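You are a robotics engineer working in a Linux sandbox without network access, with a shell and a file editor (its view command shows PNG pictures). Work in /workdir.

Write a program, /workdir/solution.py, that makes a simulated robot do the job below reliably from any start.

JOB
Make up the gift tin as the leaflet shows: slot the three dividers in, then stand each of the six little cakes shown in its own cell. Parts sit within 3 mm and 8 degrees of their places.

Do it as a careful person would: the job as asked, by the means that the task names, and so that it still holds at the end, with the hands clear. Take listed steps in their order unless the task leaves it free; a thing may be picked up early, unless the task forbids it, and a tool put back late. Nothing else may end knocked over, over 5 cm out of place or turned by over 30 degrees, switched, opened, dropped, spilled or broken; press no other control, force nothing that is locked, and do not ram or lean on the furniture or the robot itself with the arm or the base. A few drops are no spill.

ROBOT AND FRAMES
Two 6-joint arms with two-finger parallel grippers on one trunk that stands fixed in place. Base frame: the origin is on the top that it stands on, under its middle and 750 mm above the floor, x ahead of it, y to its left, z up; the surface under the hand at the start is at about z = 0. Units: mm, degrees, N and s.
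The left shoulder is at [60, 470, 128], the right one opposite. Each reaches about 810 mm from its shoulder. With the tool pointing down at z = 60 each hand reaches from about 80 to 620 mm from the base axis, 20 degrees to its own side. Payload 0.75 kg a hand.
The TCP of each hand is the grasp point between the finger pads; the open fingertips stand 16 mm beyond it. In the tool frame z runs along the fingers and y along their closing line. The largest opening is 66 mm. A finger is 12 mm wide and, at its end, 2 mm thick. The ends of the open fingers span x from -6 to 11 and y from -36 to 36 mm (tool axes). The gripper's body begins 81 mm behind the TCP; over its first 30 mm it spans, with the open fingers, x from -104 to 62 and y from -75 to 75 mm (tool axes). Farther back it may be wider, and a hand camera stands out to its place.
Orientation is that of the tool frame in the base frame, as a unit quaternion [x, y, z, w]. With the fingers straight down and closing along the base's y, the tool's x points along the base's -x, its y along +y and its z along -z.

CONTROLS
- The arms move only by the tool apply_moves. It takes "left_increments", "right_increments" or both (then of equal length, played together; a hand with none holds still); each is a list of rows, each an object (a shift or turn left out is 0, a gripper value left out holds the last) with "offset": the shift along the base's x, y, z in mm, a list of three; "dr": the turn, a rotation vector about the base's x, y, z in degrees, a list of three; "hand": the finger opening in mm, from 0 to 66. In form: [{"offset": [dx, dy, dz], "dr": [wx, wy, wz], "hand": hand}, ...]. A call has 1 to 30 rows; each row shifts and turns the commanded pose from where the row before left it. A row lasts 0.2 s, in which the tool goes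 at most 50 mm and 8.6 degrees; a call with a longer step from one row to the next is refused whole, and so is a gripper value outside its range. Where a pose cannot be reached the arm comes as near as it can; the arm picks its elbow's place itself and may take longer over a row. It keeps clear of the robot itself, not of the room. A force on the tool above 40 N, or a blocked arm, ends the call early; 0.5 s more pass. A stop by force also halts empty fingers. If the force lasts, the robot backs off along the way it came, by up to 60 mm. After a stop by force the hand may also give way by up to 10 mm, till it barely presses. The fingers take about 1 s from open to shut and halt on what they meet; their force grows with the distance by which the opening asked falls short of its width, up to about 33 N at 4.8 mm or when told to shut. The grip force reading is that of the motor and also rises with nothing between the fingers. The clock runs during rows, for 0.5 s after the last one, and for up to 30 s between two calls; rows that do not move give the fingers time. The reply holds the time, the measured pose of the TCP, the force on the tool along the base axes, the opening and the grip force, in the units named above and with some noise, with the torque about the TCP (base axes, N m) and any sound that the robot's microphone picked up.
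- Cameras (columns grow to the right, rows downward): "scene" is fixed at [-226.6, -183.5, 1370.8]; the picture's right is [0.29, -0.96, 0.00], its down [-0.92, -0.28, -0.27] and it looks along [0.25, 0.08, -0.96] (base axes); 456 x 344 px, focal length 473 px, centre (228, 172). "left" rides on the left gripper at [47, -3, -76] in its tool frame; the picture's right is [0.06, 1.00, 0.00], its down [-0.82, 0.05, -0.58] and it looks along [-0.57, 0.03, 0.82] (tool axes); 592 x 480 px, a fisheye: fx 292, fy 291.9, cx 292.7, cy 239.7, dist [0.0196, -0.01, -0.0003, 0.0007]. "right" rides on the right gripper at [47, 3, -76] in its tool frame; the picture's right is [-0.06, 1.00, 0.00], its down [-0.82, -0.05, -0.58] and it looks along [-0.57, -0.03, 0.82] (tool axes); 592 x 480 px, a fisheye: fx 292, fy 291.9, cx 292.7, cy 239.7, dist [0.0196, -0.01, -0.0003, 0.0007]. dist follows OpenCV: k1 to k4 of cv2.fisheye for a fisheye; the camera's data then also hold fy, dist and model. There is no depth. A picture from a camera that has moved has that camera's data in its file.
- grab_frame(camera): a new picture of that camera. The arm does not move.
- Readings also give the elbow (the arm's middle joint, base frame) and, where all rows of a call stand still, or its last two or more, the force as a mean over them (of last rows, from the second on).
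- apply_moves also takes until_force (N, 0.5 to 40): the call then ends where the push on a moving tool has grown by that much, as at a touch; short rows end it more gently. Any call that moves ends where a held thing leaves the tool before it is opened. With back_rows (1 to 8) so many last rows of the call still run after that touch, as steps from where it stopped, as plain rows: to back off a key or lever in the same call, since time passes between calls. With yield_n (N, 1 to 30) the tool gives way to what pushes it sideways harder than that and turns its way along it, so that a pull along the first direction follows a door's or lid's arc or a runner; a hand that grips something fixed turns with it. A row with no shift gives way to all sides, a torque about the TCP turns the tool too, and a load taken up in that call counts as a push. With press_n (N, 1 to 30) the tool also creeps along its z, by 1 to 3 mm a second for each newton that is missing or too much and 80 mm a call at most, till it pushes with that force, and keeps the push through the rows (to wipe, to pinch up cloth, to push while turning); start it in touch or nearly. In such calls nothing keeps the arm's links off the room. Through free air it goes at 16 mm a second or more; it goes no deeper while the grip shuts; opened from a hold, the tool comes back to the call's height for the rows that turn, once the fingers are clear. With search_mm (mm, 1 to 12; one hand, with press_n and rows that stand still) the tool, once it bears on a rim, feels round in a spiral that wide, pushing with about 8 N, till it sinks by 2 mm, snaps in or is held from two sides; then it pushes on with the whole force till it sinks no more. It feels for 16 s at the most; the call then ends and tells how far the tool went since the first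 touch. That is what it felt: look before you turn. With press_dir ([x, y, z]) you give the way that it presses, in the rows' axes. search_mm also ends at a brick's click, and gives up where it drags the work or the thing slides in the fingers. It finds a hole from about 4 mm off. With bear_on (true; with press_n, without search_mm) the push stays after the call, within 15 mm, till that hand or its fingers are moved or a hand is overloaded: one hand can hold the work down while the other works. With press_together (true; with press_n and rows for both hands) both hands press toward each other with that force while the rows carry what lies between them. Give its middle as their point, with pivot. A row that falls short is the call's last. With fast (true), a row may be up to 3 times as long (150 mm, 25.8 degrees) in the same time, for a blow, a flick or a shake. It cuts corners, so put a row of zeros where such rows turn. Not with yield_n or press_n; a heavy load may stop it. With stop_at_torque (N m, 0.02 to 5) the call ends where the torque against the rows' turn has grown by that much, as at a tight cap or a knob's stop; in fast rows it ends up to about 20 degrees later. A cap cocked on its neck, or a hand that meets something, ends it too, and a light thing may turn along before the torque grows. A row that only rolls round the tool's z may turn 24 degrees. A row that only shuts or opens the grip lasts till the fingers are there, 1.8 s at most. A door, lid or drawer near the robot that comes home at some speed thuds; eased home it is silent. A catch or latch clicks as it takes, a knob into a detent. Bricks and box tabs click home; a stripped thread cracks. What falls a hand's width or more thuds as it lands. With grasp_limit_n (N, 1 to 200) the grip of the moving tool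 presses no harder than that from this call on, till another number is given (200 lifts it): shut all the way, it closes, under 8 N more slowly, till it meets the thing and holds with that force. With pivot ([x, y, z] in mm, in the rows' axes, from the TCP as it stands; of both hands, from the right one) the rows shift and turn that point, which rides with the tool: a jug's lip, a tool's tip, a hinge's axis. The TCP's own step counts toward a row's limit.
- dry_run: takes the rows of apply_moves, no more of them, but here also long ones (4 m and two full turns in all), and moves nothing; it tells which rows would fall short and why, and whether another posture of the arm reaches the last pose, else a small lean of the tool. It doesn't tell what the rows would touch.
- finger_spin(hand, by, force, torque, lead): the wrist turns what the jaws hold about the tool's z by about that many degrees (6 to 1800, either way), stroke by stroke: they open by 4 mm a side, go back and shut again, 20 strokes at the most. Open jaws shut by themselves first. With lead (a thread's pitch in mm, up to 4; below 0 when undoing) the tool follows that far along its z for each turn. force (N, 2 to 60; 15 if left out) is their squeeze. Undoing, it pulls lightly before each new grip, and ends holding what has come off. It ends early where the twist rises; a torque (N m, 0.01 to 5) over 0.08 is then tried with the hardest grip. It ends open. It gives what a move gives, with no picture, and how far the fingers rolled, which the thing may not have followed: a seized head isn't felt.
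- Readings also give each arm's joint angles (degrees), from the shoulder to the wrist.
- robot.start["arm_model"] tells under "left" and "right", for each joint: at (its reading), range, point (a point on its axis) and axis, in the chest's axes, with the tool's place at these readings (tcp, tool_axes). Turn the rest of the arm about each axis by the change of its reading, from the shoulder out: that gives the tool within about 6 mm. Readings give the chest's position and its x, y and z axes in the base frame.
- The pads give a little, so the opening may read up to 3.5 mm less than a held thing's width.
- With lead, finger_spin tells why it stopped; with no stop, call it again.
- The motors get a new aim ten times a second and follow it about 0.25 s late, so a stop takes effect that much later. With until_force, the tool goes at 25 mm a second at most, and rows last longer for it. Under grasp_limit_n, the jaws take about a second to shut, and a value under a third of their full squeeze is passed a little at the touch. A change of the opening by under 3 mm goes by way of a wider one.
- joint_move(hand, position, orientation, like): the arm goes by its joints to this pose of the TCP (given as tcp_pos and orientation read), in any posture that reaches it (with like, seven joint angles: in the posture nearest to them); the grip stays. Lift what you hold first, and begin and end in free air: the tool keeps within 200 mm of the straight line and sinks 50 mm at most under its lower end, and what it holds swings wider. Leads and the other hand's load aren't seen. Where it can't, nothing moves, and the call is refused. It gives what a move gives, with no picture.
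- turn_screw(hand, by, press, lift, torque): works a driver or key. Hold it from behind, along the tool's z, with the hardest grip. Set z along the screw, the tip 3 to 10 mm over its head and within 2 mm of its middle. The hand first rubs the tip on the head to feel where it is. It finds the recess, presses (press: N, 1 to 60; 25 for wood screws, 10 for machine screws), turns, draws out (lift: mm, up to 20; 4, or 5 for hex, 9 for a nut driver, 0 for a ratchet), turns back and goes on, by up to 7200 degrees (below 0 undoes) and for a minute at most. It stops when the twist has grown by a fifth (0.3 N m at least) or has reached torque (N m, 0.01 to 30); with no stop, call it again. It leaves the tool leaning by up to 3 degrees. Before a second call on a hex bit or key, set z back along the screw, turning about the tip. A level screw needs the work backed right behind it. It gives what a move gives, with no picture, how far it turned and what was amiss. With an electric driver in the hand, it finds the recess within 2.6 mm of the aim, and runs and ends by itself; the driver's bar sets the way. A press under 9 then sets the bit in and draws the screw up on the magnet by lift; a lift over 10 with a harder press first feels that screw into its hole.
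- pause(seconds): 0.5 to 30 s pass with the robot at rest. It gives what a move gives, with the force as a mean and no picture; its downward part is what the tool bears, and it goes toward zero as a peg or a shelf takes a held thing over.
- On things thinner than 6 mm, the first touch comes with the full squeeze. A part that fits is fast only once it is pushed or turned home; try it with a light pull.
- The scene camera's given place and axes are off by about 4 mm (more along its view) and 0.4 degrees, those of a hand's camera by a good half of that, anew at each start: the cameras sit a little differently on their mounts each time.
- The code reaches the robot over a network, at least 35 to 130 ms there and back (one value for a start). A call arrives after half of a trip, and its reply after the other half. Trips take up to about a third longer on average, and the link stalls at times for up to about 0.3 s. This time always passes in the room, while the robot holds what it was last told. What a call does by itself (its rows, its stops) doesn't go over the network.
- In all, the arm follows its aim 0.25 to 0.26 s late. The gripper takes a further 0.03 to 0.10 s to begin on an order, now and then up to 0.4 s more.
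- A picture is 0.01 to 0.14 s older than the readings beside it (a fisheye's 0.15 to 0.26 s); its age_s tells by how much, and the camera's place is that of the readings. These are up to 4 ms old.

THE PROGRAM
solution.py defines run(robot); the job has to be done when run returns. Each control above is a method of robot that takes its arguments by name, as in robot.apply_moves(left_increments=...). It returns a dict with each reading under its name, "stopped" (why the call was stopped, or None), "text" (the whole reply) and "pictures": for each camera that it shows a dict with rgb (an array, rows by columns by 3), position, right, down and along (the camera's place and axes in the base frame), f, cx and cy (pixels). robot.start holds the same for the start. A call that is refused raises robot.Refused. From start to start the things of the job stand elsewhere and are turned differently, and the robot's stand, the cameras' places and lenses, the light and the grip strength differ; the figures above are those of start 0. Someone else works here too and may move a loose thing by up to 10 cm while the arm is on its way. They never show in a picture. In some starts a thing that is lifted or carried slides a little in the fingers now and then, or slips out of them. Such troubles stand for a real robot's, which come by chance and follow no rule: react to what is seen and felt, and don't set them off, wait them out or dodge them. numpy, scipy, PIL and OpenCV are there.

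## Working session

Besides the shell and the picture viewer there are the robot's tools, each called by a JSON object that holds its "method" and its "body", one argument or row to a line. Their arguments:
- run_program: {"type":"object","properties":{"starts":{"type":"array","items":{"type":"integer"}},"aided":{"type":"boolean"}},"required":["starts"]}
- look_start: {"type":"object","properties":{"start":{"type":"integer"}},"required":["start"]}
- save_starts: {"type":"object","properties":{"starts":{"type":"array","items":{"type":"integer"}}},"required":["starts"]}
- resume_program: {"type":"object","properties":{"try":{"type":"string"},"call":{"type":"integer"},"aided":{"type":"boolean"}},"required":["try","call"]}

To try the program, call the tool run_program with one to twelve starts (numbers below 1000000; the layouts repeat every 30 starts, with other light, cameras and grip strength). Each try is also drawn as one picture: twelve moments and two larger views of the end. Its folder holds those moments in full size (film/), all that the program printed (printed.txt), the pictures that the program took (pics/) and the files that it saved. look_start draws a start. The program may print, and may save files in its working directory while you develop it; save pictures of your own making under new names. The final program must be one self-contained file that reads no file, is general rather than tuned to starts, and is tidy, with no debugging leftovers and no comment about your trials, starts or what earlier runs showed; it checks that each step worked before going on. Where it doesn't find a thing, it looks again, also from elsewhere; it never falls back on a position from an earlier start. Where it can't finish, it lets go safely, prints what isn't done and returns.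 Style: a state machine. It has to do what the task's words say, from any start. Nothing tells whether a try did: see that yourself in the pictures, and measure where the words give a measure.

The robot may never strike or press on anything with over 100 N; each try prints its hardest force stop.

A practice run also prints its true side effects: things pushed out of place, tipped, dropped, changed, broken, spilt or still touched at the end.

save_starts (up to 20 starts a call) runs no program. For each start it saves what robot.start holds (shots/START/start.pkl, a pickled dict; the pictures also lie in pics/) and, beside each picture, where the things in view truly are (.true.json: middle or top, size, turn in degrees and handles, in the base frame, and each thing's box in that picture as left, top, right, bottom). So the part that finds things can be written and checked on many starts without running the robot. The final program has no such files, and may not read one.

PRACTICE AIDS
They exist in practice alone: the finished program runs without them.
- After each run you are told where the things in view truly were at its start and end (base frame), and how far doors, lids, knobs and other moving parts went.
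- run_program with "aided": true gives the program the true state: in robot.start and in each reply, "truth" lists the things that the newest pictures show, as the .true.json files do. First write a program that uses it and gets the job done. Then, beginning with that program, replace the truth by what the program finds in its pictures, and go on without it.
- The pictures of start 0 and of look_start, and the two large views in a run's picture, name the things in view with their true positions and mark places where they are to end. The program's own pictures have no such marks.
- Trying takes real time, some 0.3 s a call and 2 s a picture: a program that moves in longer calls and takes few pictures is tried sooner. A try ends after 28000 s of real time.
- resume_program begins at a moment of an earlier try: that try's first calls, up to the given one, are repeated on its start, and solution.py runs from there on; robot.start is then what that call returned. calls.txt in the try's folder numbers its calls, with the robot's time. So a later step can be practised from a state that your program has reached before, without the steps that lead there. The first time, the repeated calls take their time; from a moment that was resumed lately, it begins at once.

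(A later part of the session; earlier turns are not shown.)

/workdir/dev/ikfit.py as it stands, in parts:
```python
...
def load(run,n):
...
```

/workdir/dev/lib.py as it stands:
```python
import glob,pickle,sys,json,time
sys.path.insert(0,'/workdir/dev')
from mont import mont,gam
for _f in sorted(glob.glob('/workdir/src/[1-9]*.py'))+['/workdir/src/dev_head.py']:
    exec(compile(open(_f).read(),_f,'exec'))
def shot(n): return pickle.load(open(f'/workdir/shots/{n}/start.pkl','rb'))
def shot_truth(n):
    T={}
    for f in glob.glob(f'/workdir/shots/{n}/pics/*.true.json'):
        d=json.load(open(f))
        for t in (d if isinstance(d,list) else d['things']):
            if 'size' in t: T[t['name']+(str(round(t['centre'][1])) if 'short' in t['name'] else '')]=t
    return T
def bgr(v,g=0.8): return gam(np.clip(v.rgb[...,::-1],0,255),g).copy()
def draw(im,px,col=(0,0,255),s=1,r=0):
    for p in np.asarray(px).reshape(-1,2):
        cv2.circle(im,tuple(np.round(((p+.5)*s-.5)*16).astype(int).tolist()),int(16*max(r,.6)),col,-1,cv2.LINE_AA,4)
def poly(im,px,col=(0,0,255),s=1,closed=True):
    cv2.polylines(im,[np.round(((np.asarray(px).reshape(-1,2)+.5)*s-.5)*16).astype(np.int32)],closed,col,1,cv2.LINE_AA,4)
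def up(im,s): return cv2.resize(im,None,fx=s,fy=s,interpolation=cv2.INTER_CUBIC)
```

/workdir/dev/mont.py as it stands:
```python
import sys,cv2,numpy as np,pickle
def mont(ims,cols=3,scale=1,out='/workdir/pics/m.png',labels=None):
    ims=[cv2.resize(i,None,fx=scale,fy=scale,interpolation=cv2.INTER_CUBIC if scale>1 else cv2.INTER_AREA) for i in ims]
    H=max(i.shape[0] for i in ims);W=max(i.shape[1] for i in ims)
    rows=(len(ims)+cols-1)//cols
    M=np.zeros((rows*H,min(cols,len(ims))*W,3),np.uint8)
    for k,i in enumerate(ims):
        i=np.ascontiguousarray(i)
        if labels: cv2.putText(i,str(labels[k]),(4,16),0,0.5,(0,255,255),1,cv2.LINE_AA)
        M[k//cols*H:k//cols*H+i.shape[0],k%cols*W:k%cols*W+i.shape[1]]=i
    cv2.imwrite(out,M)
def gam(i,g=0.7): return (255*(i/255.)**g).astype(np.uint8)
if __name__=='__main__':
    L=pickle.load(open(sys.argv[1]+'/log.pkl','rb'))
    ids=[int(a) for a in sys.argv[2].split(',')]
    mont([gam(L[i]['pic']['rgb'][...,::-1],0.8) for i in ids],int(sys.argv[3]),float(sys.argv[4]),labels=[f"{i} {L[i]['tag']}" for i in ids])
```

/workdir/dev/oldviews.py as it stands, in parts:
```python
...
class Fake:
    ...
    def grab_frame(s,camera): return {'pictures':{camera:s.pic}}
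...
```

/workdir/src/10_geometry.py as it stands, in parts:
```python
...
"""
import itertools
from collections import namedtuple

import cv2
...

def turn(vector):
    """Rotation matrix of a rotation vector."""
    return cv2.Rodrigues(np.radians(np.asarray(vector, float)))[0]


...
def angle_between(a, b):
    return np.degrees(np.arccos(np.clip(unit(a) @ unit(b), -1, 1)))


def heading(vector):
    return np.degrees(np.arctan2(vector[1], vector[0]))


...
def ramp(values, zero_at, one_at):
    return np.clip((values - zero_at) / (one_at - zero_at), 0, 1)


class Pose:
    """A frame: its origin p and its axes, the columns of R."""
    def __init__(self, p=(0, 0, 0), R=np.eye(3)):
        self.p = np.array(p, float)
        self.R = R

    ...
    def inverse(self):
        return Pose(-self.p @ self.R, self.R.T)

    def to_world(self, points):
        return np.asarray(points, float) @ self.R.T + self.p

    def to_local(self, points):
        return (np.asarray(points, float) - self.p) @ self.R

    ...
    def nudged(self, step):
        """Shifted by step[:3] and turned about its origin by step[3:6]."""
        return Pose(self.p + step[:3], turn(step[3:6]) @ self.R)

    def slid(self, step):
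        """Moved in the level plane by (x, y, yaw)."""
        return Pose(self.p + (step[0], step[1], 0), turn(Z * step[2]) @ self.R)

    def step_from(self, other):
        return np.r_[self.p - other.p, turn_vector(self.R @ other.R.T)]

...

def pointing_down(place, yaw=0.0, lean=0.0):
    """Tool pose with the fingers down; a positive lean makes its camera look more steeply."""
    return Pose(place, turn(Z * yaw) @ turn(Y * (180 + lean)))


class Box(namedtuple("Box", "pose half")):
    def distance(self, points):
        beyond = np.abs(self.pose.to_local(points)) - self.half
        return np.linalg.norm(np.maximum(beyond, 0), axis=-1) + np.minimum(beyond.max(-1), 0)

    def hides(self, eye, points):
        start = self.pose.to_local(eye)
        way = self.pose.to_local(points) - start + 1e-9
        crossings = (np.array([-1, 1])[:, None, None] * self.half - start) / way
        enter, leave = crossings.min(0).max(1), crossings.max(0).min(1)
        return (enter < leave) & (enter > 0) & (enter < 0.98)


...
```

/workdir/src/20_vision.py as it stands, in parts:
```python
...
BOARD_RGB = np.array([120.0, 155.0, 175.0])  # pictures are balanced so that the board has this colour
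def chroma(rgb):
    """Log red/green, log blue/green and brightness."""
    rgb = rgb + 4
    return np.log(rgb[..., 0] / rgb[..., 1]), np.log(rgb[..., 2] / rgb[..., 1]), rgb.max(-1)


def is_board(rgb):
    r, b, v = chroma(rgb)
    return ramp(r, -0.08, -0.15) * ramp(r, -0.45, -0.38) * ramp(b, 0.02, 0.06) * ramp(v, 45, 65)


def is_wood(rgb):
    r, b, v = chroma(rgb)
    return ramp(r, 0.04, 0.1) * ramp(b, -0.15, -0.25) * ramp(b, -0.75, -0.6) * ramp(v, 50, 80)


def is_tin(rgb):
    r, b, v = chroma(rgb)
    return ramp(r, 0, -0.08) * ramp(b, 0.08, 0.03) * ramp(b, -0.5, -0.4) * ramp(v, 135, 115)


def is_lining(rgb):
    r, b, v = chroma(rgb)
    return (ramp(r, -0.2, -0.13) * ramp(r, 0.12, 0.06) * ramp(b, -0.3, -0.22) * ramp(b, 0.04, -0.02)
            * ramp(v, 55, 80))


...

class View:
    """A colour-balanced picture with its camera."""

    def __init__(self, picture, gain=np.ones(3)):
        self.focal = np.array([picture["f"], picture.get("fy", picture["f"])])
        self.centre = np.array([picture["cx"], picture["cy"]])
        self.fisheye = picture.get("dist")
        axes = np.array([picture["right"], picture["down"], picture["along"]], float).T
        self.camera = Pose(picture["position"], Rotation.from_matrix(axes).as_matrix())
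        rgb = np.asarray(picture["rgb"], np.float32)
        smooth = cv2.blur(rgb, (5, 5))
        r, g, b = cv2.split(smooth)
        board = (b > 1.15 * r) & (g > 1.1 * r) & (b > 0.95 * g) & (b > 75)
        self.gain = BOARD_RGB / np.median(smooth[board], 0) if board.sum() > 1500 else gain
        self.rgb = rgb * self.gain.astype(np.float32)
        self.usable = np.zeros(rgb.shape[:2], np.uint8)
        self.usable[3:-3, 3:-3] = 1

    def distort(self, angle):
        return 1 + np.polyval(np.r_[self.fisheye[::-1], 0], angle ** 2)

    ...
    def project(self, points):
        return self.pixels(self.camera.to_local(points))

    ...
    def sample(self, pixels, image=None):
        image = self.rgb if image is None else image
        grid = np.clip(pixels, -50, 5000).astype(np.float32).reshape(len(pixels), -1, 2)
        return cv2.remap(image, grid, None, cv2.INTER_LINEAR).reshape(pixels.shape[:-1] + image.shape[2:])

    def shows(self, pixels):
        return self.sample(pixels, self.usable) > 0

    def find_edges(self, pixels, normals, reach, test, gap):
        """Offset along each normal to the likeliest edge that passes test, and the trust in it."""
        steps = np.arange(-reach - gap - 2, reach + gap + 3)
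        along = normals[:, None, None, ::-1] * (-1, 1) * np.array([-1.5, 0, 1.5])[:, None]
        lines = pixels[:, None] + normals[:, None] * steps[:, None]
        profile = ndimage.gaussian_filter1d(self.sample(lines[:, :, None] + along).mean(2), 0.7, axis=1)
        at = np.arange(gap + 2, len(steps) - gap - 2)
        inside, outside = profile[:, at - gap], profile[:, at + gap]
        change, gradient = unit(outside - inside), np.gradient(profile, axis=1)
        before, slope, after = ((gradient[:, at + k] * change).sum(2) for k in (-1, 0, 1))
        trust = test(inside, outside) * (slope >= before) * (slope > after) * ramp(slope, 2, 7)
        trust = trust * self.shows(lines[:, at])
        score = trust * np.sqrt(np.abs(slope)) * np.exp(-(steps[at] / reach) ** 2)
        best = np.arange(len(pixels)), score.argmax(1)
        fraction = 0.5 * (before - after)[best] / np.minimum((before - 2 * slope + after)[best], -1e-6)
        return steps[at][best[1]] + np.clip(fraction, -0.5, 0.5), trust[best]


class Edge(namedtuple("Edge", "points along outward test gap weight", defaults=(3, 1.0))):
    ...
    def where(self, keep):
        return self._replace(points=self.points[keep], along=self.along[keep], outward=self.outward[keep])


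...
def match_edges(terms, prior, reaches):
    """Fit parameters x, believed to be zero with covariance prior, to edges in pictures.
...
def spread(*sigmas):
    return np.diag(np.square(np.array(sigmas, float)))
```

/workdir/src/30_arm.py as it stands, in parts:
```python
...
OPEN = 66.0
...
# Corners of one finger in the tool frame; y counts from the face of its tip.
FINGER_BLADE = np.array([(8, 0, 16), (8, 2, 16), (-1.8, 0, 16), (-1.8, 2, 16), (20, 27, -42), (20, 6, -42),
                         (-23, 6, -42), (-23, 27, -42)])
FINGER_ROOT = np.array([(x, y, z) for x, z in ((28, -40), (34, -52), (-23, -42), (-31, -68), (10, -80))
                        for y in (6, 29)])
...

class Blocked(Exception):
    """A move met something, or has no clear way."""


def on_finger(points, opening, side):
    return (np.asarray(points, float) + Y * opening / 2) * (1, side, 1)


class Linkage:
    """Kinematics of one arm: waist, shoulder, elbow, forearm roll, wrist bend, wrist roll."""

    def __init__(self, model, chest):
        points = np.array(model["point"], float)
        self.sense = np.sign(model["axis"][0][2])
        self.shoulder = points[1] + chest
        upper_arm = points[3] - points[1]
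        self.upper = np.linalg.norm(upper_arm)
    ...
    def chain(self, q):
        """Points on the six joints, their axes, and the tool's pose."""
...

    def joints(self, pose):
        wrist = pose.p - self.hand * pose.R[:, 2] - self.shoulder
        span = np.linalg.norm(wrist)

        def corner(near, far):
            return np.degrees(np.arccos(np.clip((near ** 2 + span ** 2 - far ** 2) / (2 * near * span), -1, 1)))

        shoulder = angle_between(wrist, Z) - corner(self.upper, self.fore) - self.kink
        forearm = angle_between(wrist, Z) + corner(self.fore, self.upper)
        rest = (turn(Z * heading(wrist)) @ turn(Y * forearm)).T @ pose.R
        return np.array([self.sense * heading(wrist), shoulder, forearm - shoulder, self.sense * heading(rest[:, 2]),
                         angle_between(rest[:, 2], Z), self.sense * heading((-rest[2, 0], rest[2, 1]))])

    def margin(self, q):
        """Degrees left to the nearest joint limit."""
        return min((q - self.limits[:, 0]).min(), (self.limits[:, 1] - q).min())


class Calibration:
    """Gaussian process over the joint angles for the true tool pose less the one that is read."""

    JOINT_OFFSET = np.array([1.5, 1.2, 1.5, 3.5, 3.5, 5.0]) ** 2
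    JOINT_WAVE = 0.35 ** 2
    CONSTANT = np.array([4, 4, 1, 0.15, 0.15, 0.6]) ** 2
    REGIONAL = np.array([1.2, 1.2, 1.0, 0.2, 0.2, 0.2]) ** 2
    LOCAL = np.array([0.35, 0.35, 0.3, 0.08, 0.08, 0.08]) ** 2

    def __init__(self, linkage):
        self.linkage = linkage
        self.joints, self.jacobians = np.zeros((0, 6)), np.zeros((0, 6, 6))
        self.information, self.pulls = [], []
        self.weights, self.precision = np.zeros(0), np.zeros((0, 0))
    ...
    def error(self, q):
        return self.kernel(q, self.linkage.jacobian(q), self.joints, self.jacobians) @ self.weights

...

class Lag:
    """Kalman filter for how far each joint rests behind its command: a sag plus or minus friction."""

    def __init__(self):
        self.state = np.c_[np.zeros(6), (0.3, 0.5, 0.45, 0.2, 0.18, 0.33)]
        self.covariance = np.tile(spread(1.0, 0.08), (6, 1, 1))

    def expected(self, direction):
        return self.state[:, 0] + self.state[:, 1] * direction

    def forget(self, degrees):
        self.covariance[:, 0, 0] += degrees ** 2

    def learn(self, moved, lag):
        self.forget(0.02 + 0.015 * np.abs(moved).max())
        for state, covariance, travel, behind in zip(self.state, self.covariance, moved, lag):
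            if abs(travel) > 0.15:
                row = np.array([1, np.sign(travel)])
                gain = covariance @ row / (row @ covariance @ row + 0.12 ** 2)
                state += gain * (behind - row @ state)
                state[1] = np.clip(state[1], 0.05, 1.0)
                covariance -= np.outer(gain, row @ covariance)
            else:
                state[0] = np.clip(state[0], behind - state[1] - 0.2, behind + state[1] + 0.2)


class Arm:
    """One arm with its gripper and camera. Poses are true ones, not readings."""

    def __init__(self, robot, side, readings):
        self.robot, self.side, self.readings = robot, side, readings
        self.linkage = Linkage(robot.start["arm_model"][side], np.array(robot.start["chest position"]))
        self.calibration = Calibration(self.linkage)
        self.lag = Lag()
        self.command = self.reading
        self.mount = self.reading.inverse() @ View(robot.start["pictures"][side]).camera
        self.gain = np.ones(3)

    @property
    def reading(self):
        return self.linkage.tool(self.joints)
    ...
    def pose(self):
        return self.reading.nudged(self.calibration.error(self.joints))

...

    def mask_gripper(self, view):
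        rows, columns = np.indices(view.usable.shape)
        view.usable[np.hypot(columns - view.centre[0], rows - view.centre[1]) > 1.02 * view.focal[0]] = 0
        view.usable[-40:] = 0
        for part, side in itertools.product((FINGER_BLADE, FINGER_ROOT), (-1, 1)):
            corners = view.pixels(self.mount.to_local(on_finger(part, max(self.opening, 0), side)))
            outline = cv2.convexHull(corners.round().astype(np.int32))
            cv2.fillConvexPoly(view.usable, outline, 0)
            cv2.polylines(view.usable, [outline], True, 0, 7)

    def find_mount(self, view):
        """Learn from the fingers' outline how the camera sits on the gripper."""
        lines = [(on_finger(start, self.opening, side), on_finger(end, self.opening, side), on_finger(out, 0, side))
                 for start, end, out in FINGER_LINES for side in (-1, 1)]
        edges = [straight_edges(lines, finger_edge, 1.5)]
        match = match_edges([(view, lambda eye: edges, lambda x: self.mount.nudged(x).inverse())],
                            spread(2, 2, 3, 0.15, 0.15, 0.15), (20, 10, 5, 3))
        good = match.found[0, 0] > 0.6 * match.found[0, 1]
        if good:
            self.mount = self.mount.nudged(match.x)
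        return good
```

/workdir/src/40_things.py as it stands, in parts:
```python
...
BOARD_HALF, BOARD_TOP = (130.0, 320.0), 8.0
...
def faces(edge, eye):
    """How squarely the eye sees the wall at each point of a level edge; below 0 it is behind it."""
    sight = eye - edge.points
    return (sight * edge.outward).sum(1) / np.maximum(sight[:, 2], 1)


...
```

```bash
cd /workdir && python - <<'E'
s=open('src/10_geometry.py').read()
i=s.index('class Box(')
s=s[:i]+'''class Solid(namedtuple("Solid", "pose half round", defaults=(False,))):
    """A box, or a cylinder about its z."""

    def distance(self, points):
        local = np.abs(self.pose.to_local(points))
        if self.round:
            local[..., 0], local[..., 1] = np.hypot(local[..., 0], local[..., 1]), 0
        beyond = local - self.half
        return np.linalg.norm(np.maximum(beyond, 0), axis=-1) + np.minimum(beyond.max(-1), 0)

    def hides(self, eye, points):
        start = self.pose.to_local(eye)
        way = self.pose.to_local(points) - start + 1e-9
        low, high = (-np.array(self.half) - start) / way, (self.half - start) / way
        enter, leave = np.minimum(low, high).max(-1), np.maximum(low, high).min(-1)
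        return (enter < leave) & (enter > 0) & (enter < 1)

    def skin(self, spacing):
        """Points all over the box's faces."""
        grid = lattice(*(np.linspace(-half, half, int(2 * half / spacing) + 2) for half in self.half)).reshape(-1, 3)
        return self.pose.to_world(grid[np.isclose(np.abs(grid), self.half).any(1)])

    def carried_by(self, pose):
        return self._replace(pose=pose @ self.pose)


def lattice(*axes):
    return np.stack(np.meshgrid(*axes, indexing="ij"), -1)


def hidden(solids, eye, points):
    return sum((solid.hides(eye, points) for solid in solids), np.zeros(points.shape[:-1])) > 0


def clearance(solids, points, enough=60.0):
    """Least distance between the solids and the points, counted up to enough."""
    middle = points.mean(0)
    radius = np.linalg.norm(points - middle, axis=1).max()
    for solid in solids:
        if math.dist(middle, solid.pose.p) - math.hypot(*solid.half) - radius < enough:
            enough = min(enough, solid.distance(points).min())
    return enough


'''
s=s.replace('import itertools\n','import itertools\nimport math\n')
open('src/10_geometry.py','w').write(s)

s=open('src/20_vision.py').read()
a=s.index('    def __init__(self, picture, gain');b=s.index('    def distort')
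s=s[:a]+'''    def __init__(self, picture, gain=None):
        self.focal = np.array([picture["f"], picture.get("fy", picture["f"])])
        self.centre = np.array([picture["cx"], picture["cy"]])
        self.fisheye = picture.get("dist")
        axes = np.array([picture["right"], picture["down"], picture["along"]], float).T
        self.camera = Pose(picture["position"], Rotation.from_matrix(axes).as_matrix())
        rgb = np.asarray(picture["rgb"], np.float32)
        self.gain = balance(cv2.blur(rgb, (5, 5))[::2, ::2].reshape(-1, 3), gain)
        self.rgb = rgb * self.gain.astype(np.float32)
        self.usable = np.zeros(rgb.shape[:2], np.uint8)
        self.usable[3:-3, 3:-3] = 1

'''+s[b:]
s=s.replace('''class View:''','''def balance(colours, gain):
    """Gains that give the board its known colour. A camera keeps its tint, but not its exposure."""
    if gain is None:
        r, b, v = chroma(colours)
        blueness = np.where((v > 95) & (r < -0.03) & (b > -0.06) & (r + b < 0.04), b - r, -1)
        board = blueness >= np.sort(blueness)[-300] - 0.05
        return BOARD_RGB / np.median(colours[board], 0)
    board = is_board(colours * gain) > 0.5
    return gain * BOARD_RGB[1] / np.percentile(colours[board, 1] * gain[1], 60) if board.sum() > 1000 else gain


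class View:''')
s=s.replace('''    def find_edges(self''','''    def find_pattern(self, patches, middle, reach, yaws, step=4.0):
        """The level pose near middle at which patches (evidence, centre, half) hold most evidence."""
        extent = reach + max(np.abs(centre).max() + max(half) for _, centre, half in patches)
        ticks = np.arange(-extent, extent + step, step)
        flat = lattice(ticks, ticks, [0])[:, :, 0]
        allowed = np.linalg.norm(flat, axis=-1) < reach
        found = []
        for yaw in yaws:
            frame = Pose(middle, turn(Z * yaw))
            pixels = self.project(frame.to_world(flat))
            score = 0
            for evidence, centre, half in patches:
                mean = ndimage.uniform_filter(self.sample(pixels, evidence * self.usable), np.array(half) // step * 2 + 1)
                score = score + np.roll(mean, np.round(np.divide(centre, -step)).astype(int), (0, 1))[allowed]
            found.append((score.max(), Pose(frame.to_world(flat[allowed][score.argmax()]) * (1, 1, 0), frame.R)))
        return max(found, key=first)

    def find_edges(self''')
open('src/20_vision.py','w').write(s)
s=open('src/10_geometry.py').read()
s=s.replace('''def turn(vector)''','''def first(pair):
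    return pair[0]


def turn(vector)''')
open('src/10_geometry.py','w').write(s)
E
cat > dev/t_board.py <<'E'
from lib import *
ims=[]
for n in range(40):
    t0=time.time();T=shot_truth(n);v=View(shot(n)['pictures']['scene']);c=np.array(T['gift tin']['centre'][:2]+[0])
    rgb=cv2.GaussianBlur(v.rgb,(0,0),.8)
    board,wood,pale,green=is_board(rgb),is_wood(rgb),is_lining(rgb),is_tin(rgb)*ramp(chroma(rgb)[0],-.12,-.2)
    s1,B=v.find_pattern([(board-wood,(0,0),BOARD_HALF)],(270,0,8),280,range(-30,31,3),8)
    m=match_edges([(v,board_outline,lambda x:v.camera.inverse()@B.slid(x))],spread(15,15,3),(12,6,3));B=B.slid(m.x)
    s2,Tn=v.find_pattern([(pale*ramp(rgb.max(-1),100,130)-4*green,(0,0),(50,80)),(5*green-board-wood,(0,0),(64,93))],B.p+Z*22,110,range(-90,90,5),3)
    paper=pale*ramp(rgb.max(-1),80,110)-board-wood
    s3,Lf=v.find_pattern([(paper,(16,0),(16,210)),(board+wood,(-16,0),(16,210))],B.p+X*170,200,range(-20,21,2),4)
    L=T['gift tin leaflet'];LT=Pose(L['centre'][:2]+[0],turn(Z*(L['yaw']+90)))@Pose((-96,0,0))
    print(n,'%.2f'%s1,B.step_from(Pose(c))[[0,1,5]],m.found[0],'tin %.2f'%s2,Tn.step_from(B)[[0,1,5]],'leaf %.2f'%s3,(Pose(c)@B.inverse()@Lf).step_from(LT)[[0,1,5]],'%.1fs'%(time.time()-t0))
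E
cd dev; python t_board.py | sed 's/  */ /g'
```

```text
0 0.72 [-0.64 9.74 -0.05] [195 219] tin 1.76 [ 1. -2. 0.05] leaf 1.70 [ 0.12 8.33 -0.95] 0.4s
1 0.67 [-1.51 5.54 -0.11] [176 219] tin 1.87 [ 1. -2. 0.11] leaf 1.59 [ -1.67 -14.86 0.11] 0.4s
2 0.70 [ 0.61 10.07 -0.1 ] [169 219] tin 1.68 [ 1. -2. 0.1] leaf 1.03 [-20.98 -36.97 -9.9 ] 0.4s
3 0.72 [-3.18 4.38 -0.04] [212 219] tin 1.79 [ 1. -2. 0.04] leaf 1.71 [ 2.7 7.2 -0.96] 0.4s
4 0.68 [-4.79 1.27 0.5 ] [199 219] tin 2.11 [ 1. -2. -0.5] leaf 1.81 [-0.69 10.21 -0.5 ] 0.4s
5 0.61 [ 2.15 -0.36 -0.51] [131 200] tin 2.34 [ 1. -2. 0.51] leaf 1.72 [ 2.32 5.75 -0.49] 0.4s
6 0.52 [6.06 7.13 0.01] [150 204] tin 2.11 [ 1. -2. -0.01] leaf 1.27 [-2.04 24.92 -0.01] 0.4s
7 0.62 [ 3.52 2.47 -0.03] [139 219] tin 1.91 [ 1. -2. 0.03] leaf 0.93 [164.55 -78.58 -8.97] 0.4s
8 0.66 [ 2.82 2.87 -0.44] [159 219] tin 2.09 [1. 1. 0.44] leaf 1.71 [ 1.49 14.6 -0.56] 0.3s
9 0.70 [-5.91 -1.92 0.05] [206 219] tin 1.75 [ 1. 1. -0.05] leaf 1.80 [1.97 0.17 0.95] 0.3s
10 0.70 [-4.96 3.62 -0.14] [209 219] tin 1.93 [ 1. -2. 0.14] leaf 1.62 [ 0.9 -1.95 -0.86] 0.4s
11 0.66 [ 2.18 -3.14 -0.33] [161 219] tin 1.71 [ 1. -2. 0.33] leaf 1.54 [ -0.83 -25.98 1.33] 0.3s
12 0.70 [5.25 5.19 0.1 ] [213 219] tin 1.64 [ 1. -2. -0.1] leaf 1.77 [ 0.89 -2.01 0.9 ] 0.4s
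13 0.67 [-3.58 -2.91 -0.46] [162 219] tin 1.81 [ 1. -2. 0.46] leaf 1.31 [ 0.92 -15.94 2.46] 0.4s
14 0.70 [ 1.48 3.13 -0.08] [169 219] tin 1.79 [ 4. -2. 0.08] leaf 1.79 [-1.1 -1.43 1.08] 0.3s
15 0.62 [-8.44 5.06 -0.02] [147 219] tin 1.85 [-5. -2. 0.02] leaf 1.05 [179.88 94.32 -10.98] 0.5s
16 0.69 [2.94 4.42 0.28] [108 219] tin 1.92 [ 4. -5. -0.28] leaf 1.66 [ 2.62 -0.66 -0.28] 0.4s
17 0.70 [ 5.06 -0.87 0.03] [204 219] tin 1.91 [ 1. 1. -0.03] leaf 1.50 [ 2.43 0.41 -0.03] 0.3s
18 0.69 [11.4 -0.05 0.3 ] [161 219] tin 1.96 [-2. -2. -0.3] leaf 0.95 [-15.08 -24.79 9.7 ] 0.4s
19 0.59 [ 1.33 4.6 -0.17] [121 219] tin 1.73 [ 1. -2. 0.17] leaf 0.99 [ 209.14 -201.49 17.17] 0.4s
20 0.64 [ 3.34 -3.36 0.06] [172 219] tin 1.74 [ 1. -2. -0.06] leaf 1.36 [ 0.45 -11.76 -0.06] 0.4s
21 0.70 [12. 9.51 0.26] [145 219] tin 1.59 [ 4. -2. -0.26] leaf 1.05 [ 1.1 -157.14 4.74] 0.4s
22 0.71 [ 3.88 -4.27 0.26] [188 219] tin 1.93 [ 1. -2. -0.26] leaf 1.70 [ -0.92 -14.13 1.74] 0.4s
23 0.66 [12.11 -2.57 0.13] [152 219] tin 1.85 [ 1. 4. -0.13] leaf 1.85 [ 2.08 9.6 -0.13] 0.4s
24 0.69 [ 6.32 0.31 -0.38] [144 219] tin 1.71 [ 1. -2. 0.38] leaf 0.90 [-23.44 39.1 12.38] 0.4s
25 0.68 [ 3.96 12.04 0.54] [146 219] tin 1.87 [-2. -2. -0.54] leaf 0.99 [ 173.61 -165. 24.46] 0.4s
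26 0.51 [-0.49 0.88 0.27] [132 219] tin 1.78 [ 1. -2. -0.27] leaf 0.89 [145.39 -55.77 -11.27] 0.4s
27 0.71 [-2.28 -6.66 0.01] [199 219] tin 1.84 [ 1. -2. -0.01] leaf 1.64 [-0. -5.04 -0.01] 0.4s
28 0.58 [ 4.47 -7.85 0.26] [169 219] tin 2.06 [-2. 1. -0.26] leaf 1.05 [ -3.83 -23.38 0.74] 0.4s
29 0.67 [ 2.31 -1.85 -0.25] [133 219] tin 1.98 [-2. -2. 0.25] leaf 0.98 [ 172.93 -162.22 18.25] 0.4s
30 0.71 [12.9 4.16 0.28] [181 219] tin 1.70 [ 1. -5. -0.28] leaf 1.66 [ 2.19 -13.02 0.72] 0.4s
31 0.71 [ 5.9 -0.67 -0.27] [196 219] tin 1.87 [ 1. -2. 0.27] leaf 1.71 [ 2.45 -6.51 0.27] 0.4s
32 0.63 [-1.5 2.31 0.37] [170 205] tin 2.33 [-2. 1. -0.37] leaf 1.77 [ 3.51 12.8 -0.37] 0.5s
33 0.72 [-1.24 13.43 -0.17] [200 219] tin 1.71 [ 1. -2. 0.17] leaf 1.72 [ 2.45 7.61 -0.83] 0.4s
34 0.74 [10.05 2.03 0.15] [208 219] tin 1.71 [ 1. -2. -0.15] leaf 1.77 [ 3.32 -1.53 -0.15] 0.4s
35 0.72 [ 9.07 -8.97 -0.12] [197 219] tin 1.81 [ 1. -2. 0.12] leaf 1.73 [ 2.87 0.57 -0.88] 0.4s
36 0.48 [-6.39 -7.81 -0.88] [ 84 201] tin 2.20 [ 1. -2. 0.88] leaf 1.56 [-2.18 2.37 0.88] 0.4s
37 0.55 [-3.27 6.53 -0.14] [131 219] tin 1.57 [ 1. -2. 0.14] leaf 1.08 [ 1.75 51.09 -2.86] 0.4s
38 0.68 [-0.46 5.98 -0.32] [148 219] tin 1.71 [ 1. -2. 0.32] leaf 0.95 [-18.99 -21.78 11.32] 0.4s
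39 0.73 [4.85 1.54 0.16] [208 219] tin 1.84 [ 1. -5. -0.16] leaf 1.79 [ 1.9 -8.16 0.84] 0.4s
```

```bash
cd /workdir && python - <<'E'
s=open('src/30_arm.py').read()
s=s.replace('''

class Blocked(Exception):
    """A move met something, or has no clear way."""
''','''
# Finger rail, small camera, large camera and wrist.
HAND = [Solid(Pose(centre), half) for centre, half in (((0, 0, -96), (34, 75, 15)), ((47, 0, -86), (15, 16, 14)),
                                                       ((-75, 0, -121), (36, 25, 26)), ((0, 0, -170), (36, 36, 60)))]
FOREARM = Solid(Pose((0, 0, 150)), (32, 32, 175))
HAND_SKIN, FOREARM_SKIN = np.vstack([solid.skin(18) for solid in HAND]), FOREARM.skin(35)


class Trouble(Exception):
    """A step did not work."""
''')
s=s.replace('Blocked','Trouble')
s=s.replace('''class Linkage:''','''def finger_skin(opening):
    blade = np.linspace(FINGER_BLADE[:4], FINGER_BLADE[4:], 15)
    outside = (blade[:, 1] + blade[:, 3]) / 2
    finger = np.vstack([blade.reshape(-1, 3), outside, FINGER_ROOT])
    return np.vstack([on_finger(finger, opening, side) for side in (-1, 1)])


class Linkage:''')
s=s.replace('''FINGER_BLADE = np.array([(8, 0, 16), (8, 2, 16), (-1.8, 0, 16), (-1.8, 2, 16), (20, 27, -42), (20, 6, -42),
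                         (-23, 6, -42), (-23, 27, -42)])''','''FINGER_BLADE = np.array([(8, 0, 16), (8, 2, 16), (-1.8, 0, 16), (-1.8, 2, 16),
                         (20, 6, -42), (20, 27, -42), (-23, 6, -42), (-23, 27, -42)])''')
s=s.replace('''    def joints(self, pose):''','''    def droop(self, q):
        """How far the hand's weight pulls each joint off its command."""
        points, axes, tool = self.chain(q)
        levers = (axes * np.cross(tool.to_world((-10, 0, -125)) - points, Z)).sum(1)
        return levers * (0, 0.0024, 0.0012, 0.01, 0.011, 0)

    def joints(self, pose):''')
s=s.replace('CONSTANT = np.array([4, 4, 1,','CONSTANT = np.array([7, 7, 1,')
a=s.index('class Lag:');b=s.index('    def mask_gripper')
s=s[:a]+'''class Lag:
    """Kalman filter for how far each joint rests behind its command: an offset, plus or minus friction."""

    FRICTION = np.array([0.33, 0.63, 0.46, 0.11, 0.09, 0.28])

    def __init__(self):
        self.state = np.r_[np.zeros(6), self.FRICTION]
        self.covariance = spread(*np.ones(6), *self.FRICTION / 8)

    def expected(self, direction):
        return self.state[:6] + self.state[6:] * direction

    def learn(self, travel, lag, jacobian):
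        drift = 0.015 + 0.015 * np.abs(travel).max()
        self.covariance += spread(*np.full(6, drift), *self.FRICTION * drift / 40)
        moved, strain = np.abs(travel) > 0.13, lag - self.state[:6]
        stuck = ~moved & (np.abs(strain) > self.state[6:] - 0.05)
        direction, telling = np.sign(np.where(moved, travel, strain)), moved | stuck
        rows = np.c_[np.eye(6), np.diag(direction)][telling]
        inverse = np.linalg.inv(jacobian)[telling]
        noise = 0.24 ** 2 * inverse @ inverse.T + 0.06 ** 2 * np.eye(len(rows))
        gain = self.covariance @ rows.T @ np.linalg.inv(rows @ self.covariance @ rows.T + noise)
        self.state += gain @ ((lag + 0.05 * stuck * direction)[telling] - rows @ self.state)
        self.state[6:] = np.clip(self.state[6:], 0.6 * self.FRICTION, 1.5 * self.FRICTION)
        self.covariance -= gain @ rows @ self.covariance


class Arm:
    """One arm with its gripper and camera. Poses are true ones, not readings."""

    def __init__(self, robot, side, readings):
        self.robot, self.side, self.readings = robot, side, readings
        self.linkage = Linkage(robot.start["arm_model"][side], np.array(robot.start["chest position"]))
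        self.calibration = Calibration(self.linkage)
        self.home = pointing_down(self.linkage.shoulder + (200, 0, 72))
        self.mount = self.reading.inverse() @ camera_pose(robot.start["pictures"][side])
        self.gain = None
        self.held, self.in_hand = None, None
        self.restart()

    def restart(self):
        self.lag = Lag()
        self.command = self.linkage.tool(self.joints + self.linkage.droop(self.joints))

    @property
    def joints(self):
        """The joint readings, sharpened by the less coarsely rounded reading of the tool."""
        q = np.delete(self.readings[self.side + "_joint angles"], 2)
        tool = Pose(self.readings[self.side + "_tcp_pos"],
                    Rotation.from_quat(self.readings[self.side + "_orientation"]).as_matrix())
        jacobian = self.linkage.jacobian(q)
        miss = tool.step_from(self.linkage.tool(q))
        return q + np.linalg.solve(jacobian.T @ jacobian + 2 * np.eye(6), jacobian.T @ miss)

    @property
    def reading(self):
        return self.linkage.tool(self.joints)

    @property
    def opening(self):
        return max(self.readings[self.side + "_gripper_width"], 0)

    @property
    def pose(self):
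        return self.pose_at(self.joints)

    def pose_at(self, q):
        return self.linkage.tool(q).nudged(self.calibration.error(q))

    def solve(self, pose):
        """Joint readings at which the tool truly has this pose."""
        q = self.linkage.joints(pose)
        for _ in range(2):
            q = self.linkage.joints(pose.nudged(-self.calibration.error(q)))
        return q

    def forearm(self, q):
        elbow, wrist = self.linkage.chain(q)[0][2:4]
        return facing(elbow, wrist - elbow)

    def solids(self):
        fingers = [Solid(Pose((0, 0, z)), (x, self.opening / 2 + y, half))
                   for z, half, x, y in ((6, 10, 11, 10), (-17, 13, 18, 22), (-56, 26, 34, 30))]
        tool = self.pose
        return [solid.carried_by(tool) for solid in fingers + HAND] + [FOREARM.carried_by(self.forearm(self.joints))]

    def send(self, rows, **options):
        reply = self.robot.apply_moves(**{self.side + "_increments": rows}, **options)
        self.readings.update(reply)
        if reply["stopped"]:
            self.restart()
            raise Trouble(f"the {self.side} arm stopped: {reply['stopped']}")

    def follow(self, path, touching=False):
        """Go through joint postures, one a row, commanding each joint ahead by its lag."""
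        path = np.array([self.joints, *path])
        rows, direction = [], np.zeros(6)
        for k, q in enumerate(path[1:], 1):
            travel = path[min(k + 2, len(path) - 1)] - path[max(k - 3, 0)]
            direction = np.where(np.abs(travel) > 0.04, np.sign(travel), direction)
            target = self.linkage.tool(q + self.linkage.droop(q) + self.lag.expected(direction))
            step = target.step_from(self.command)
            parts = int(max(np.linalg.norm(step[:3]) / 48, np.linalg.norm(step[3:]) / 8.4)) + 1
            rows += [{"offset": (step[:3] / parts).tolist(), "dr": (step[3:] / parts).tolist()}] * parts
            self.command = target
        rows.append({"offset": [0, 0, 0]})
        for start in range(0, len(rows), 30):
            self.send(rows[start:start + 30])
        if not touching:
            q = self.joints
            travel = np.ptp(path, axis=0) * direction if len(path) > 5 else q - path[0]
            self.lag.learn(travel, self.linkage.joints(self.command) - self.linkage.droop(q) - q, self.linkage.jacobian(q))

    def line(self, goal, pace=10.0, touching=False):
        """Straight move at so many mm a row."""
        start = self.pose
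        step = goal.step_from(start)
        count = int(max(np.linalg.norm(step[:3]), 3 * np.linalg.norm(step[3:])) / pace) + 1
        path = [self.solve(start.nudged(step * (k + 1) / count)) for k in range(count)]
        if min(map(self.linkage.margin, path)) < min(-5, self.linkage.margin(self.joints) - 1):
            raise Trouble(f"out of the {self.side} arm's reach")
        self.follow(path, touching)

    def settle(self, goal, tolerance=0.8, pace=10.0):
        """Go to a pose, and again as long as the sticking joints leave the tool beside it."""
        for _ in range(8):
            self.line(goal, pace)
            if np.linalg.norm(goal.step_from(self.pose) * (1, 1, 0.5, 0.5, 0.5, 1)) < tolerance:
                return
            tolerance *= 1.1

    def grip(self, opening, force=200):
        self.send([{"hand": float(min(opening, OPEN))}, {"offset": [0, 0, 0]}], grasp_limit_n=force)

    def photograph(self):
        view = View(self.robot.grab_frame(camera=self.side)["pictures"][self.side], self.gain)
        view.camera = self.pose @ self.mount
        return view

'''+s[b:]
s=s.replace('max(self.opening, 0), side','self.opening, side')
open('src/30_arm.py','w').write(s)

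s=open('src/20_vision.py').read()
s=s.replace('''        axes = np.array([picture["right"], picture["down"], picture["along"]], float).T
        self.camera = Pose(picture["position"], Rotation.from_matrix(axes).as_matrix())
''','''        self.camera = camera_pose(picture)
''')
s=s.replace('''class View:''','''def camera_pose(picture):
    axes = np.array([picture["right"], picture["down"], picture["along"]], float).T
    return Pose(picture["position"], Rotation.from_matrix(axes).as_matrix())


class View:''')
open('src/20_vision.py','w').write(s)
s=open('src/10_geometry.py').read()
s=s.replace('''def pointing_down(''','''def facing(place, direction):
    """The frame at place whose z has this direction and whose y is level."""
    return Pose(place, turn(Z * heading(direction)) @ turn(Y * angle_between(direction, Z)))


def pointing_down(''')
open('src/10_geometry.py','w').write(s)
E
cat > dev/a.py <<'E'
from lib import *
O=pickle.load(open('oldviews.pkl','rb'));TT={n:shot_truth(n) for n in(2,21,24)};S={};rng=np.random.default_rng(0)
def add(k,v,P):
    px=v.project(P);S.setdefault(k,[]).append(v.sample(px,sm)[v.shows(px)])
for n,pic,p,R,us,g in O:
    v=View(pic,g);v.camera=Pose(p,R);v.usable=us;sm=cv2.GaussianBlur(v.rgb,(0,0),.8)
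    for k,t in TT[n].items():
        c=np.array(t['centre']);d=p-c;D=np.linalg.norm(d)
        if t['size'][0]==34 and not t['tilt'] and D<300 and d[2]/D>.5:
            f=facing(c,d);a=rng.uniform(0,6.28,30);add(k,v,f.to_world(np.c_[np.cos(a),np.sin(a),0*a]*11)+Z*3)
            h=np.radians(heading(d))+rng.uniform(-.8,.8,20);U=np.c_[np.cos(h),np.sin(h),0*h];b=np.r_[c[:2],t['foot_top_z'][0]]
            if d[2]/D<.75: add('cup',v,b+U*15.2+Z*5);add('shadow%d'%b[2],v,b+U*17)
        if 'long' in k and D<300:
            x=rng.uniform(-80,80,30)
            if abs(d[1])>60: add('face%d'%np.sign(d[1]),v,c+np.c_[x,0*x,0*x+7])
            if D<170: add('edge',v,c+np.c_[x,0*x,0*x+13])
    add('lining',v,np.c_[rng.uniform(-35,35,30),rng.uniform(-45,45,30),np.full(30,13)]+(290,5,0)) if np.hypot(p[0]-290,p[1])<150 else 0
    add('wood',v,np.c_[rng.uniform(-180,-140,30),rng.uniform(60,300,30),np.zeros(30)]+(290,5,0))
    add('board',v,np.c_[rng.uniform(-120,-95,30),rng.uniform(60,300,30),np.zeros(30)+8]+(290,5,0))
for k,c in S.items():
    c=np.vstack(c);r,b,V=chroma(c);q=lambda x:np.percentile(x,(5,50,95));print('%-20s'%k,len(c),q(r),q(b),q(V).round())
E
cd dev; python a.py
```

```text
green macaron        1807 [-0.35 -0.32 -0.13] [-0.69 -0.61 -0.15] [ 65. 147. 178.]
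wood                 1722 [0.07 0.1  0.14] [-0.36 -0.29 -0.23] [146. 165. 190.]
board                1936 [-0.26 -0.24 -0.23] [0.11 0.12 0.13] [177. 197. 227.]
edge                 322 [-0.02  0.05  0.08] [-0.5  -0.42 -0.29] [ 75. 153. 170.]
cup                  2139 [-0.42 -0.15  0.22] [-0.39  0.08  0.14] [25. 43. 74.]
shadow8              1903 [-0.42 -0.25 -0.23] [-0.2   0.13  0.14] [ 57. 119. 147.]
face1                545 [0.01 0.04 0.07] [-0.47 -0.39 -0.3 ] [ 78.  90. 108.]
raspberry dome       1423 [0.42 1.18 1.45] [0.03 0.2  0.31] [ 68. 108. 154.]
coconut ball         1179 [-0.09 -0.08 -0.06] [-0.05 -0.03 -0.02] [120. 171. 217.]
lining               1264 [-0.07 -0.05 -0.04] [-0.09 -0.08 -0.07] [160. 191. 232.]
face-1               213 [-0.06  0.02  0.05] [-0.43 -0.38 -0.12] [67. 71. 88.]
purple macaron       1745 [0.01 0.23 0.27] [0.22 0.58 0.62] [ 81. 142. 165.]
pink fondant cake    859 [0.08 0.29 0.4 ] [0.05 0.12 0.18] [ 76. 155. 192.]
shadow0              293 [0.08 0.12 0.15] [-0.34 -0.28 -0.22] [ 55.  80. 115.]
chocolate truffle    1835 [0.27 0.31 0.36] [-0.26 -0.2  -0.15] [37. 62. 82.]
apricot dome         2063 [0.39 0.46 0.5 ] [-1.12 -0.93 -0.58] [ 92. 145. 196.]
lemon fondant cake   448 [0.04 0.06 0.12] [-1.23 -1.05 -0.86] [ 95. 129. 160.]
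```

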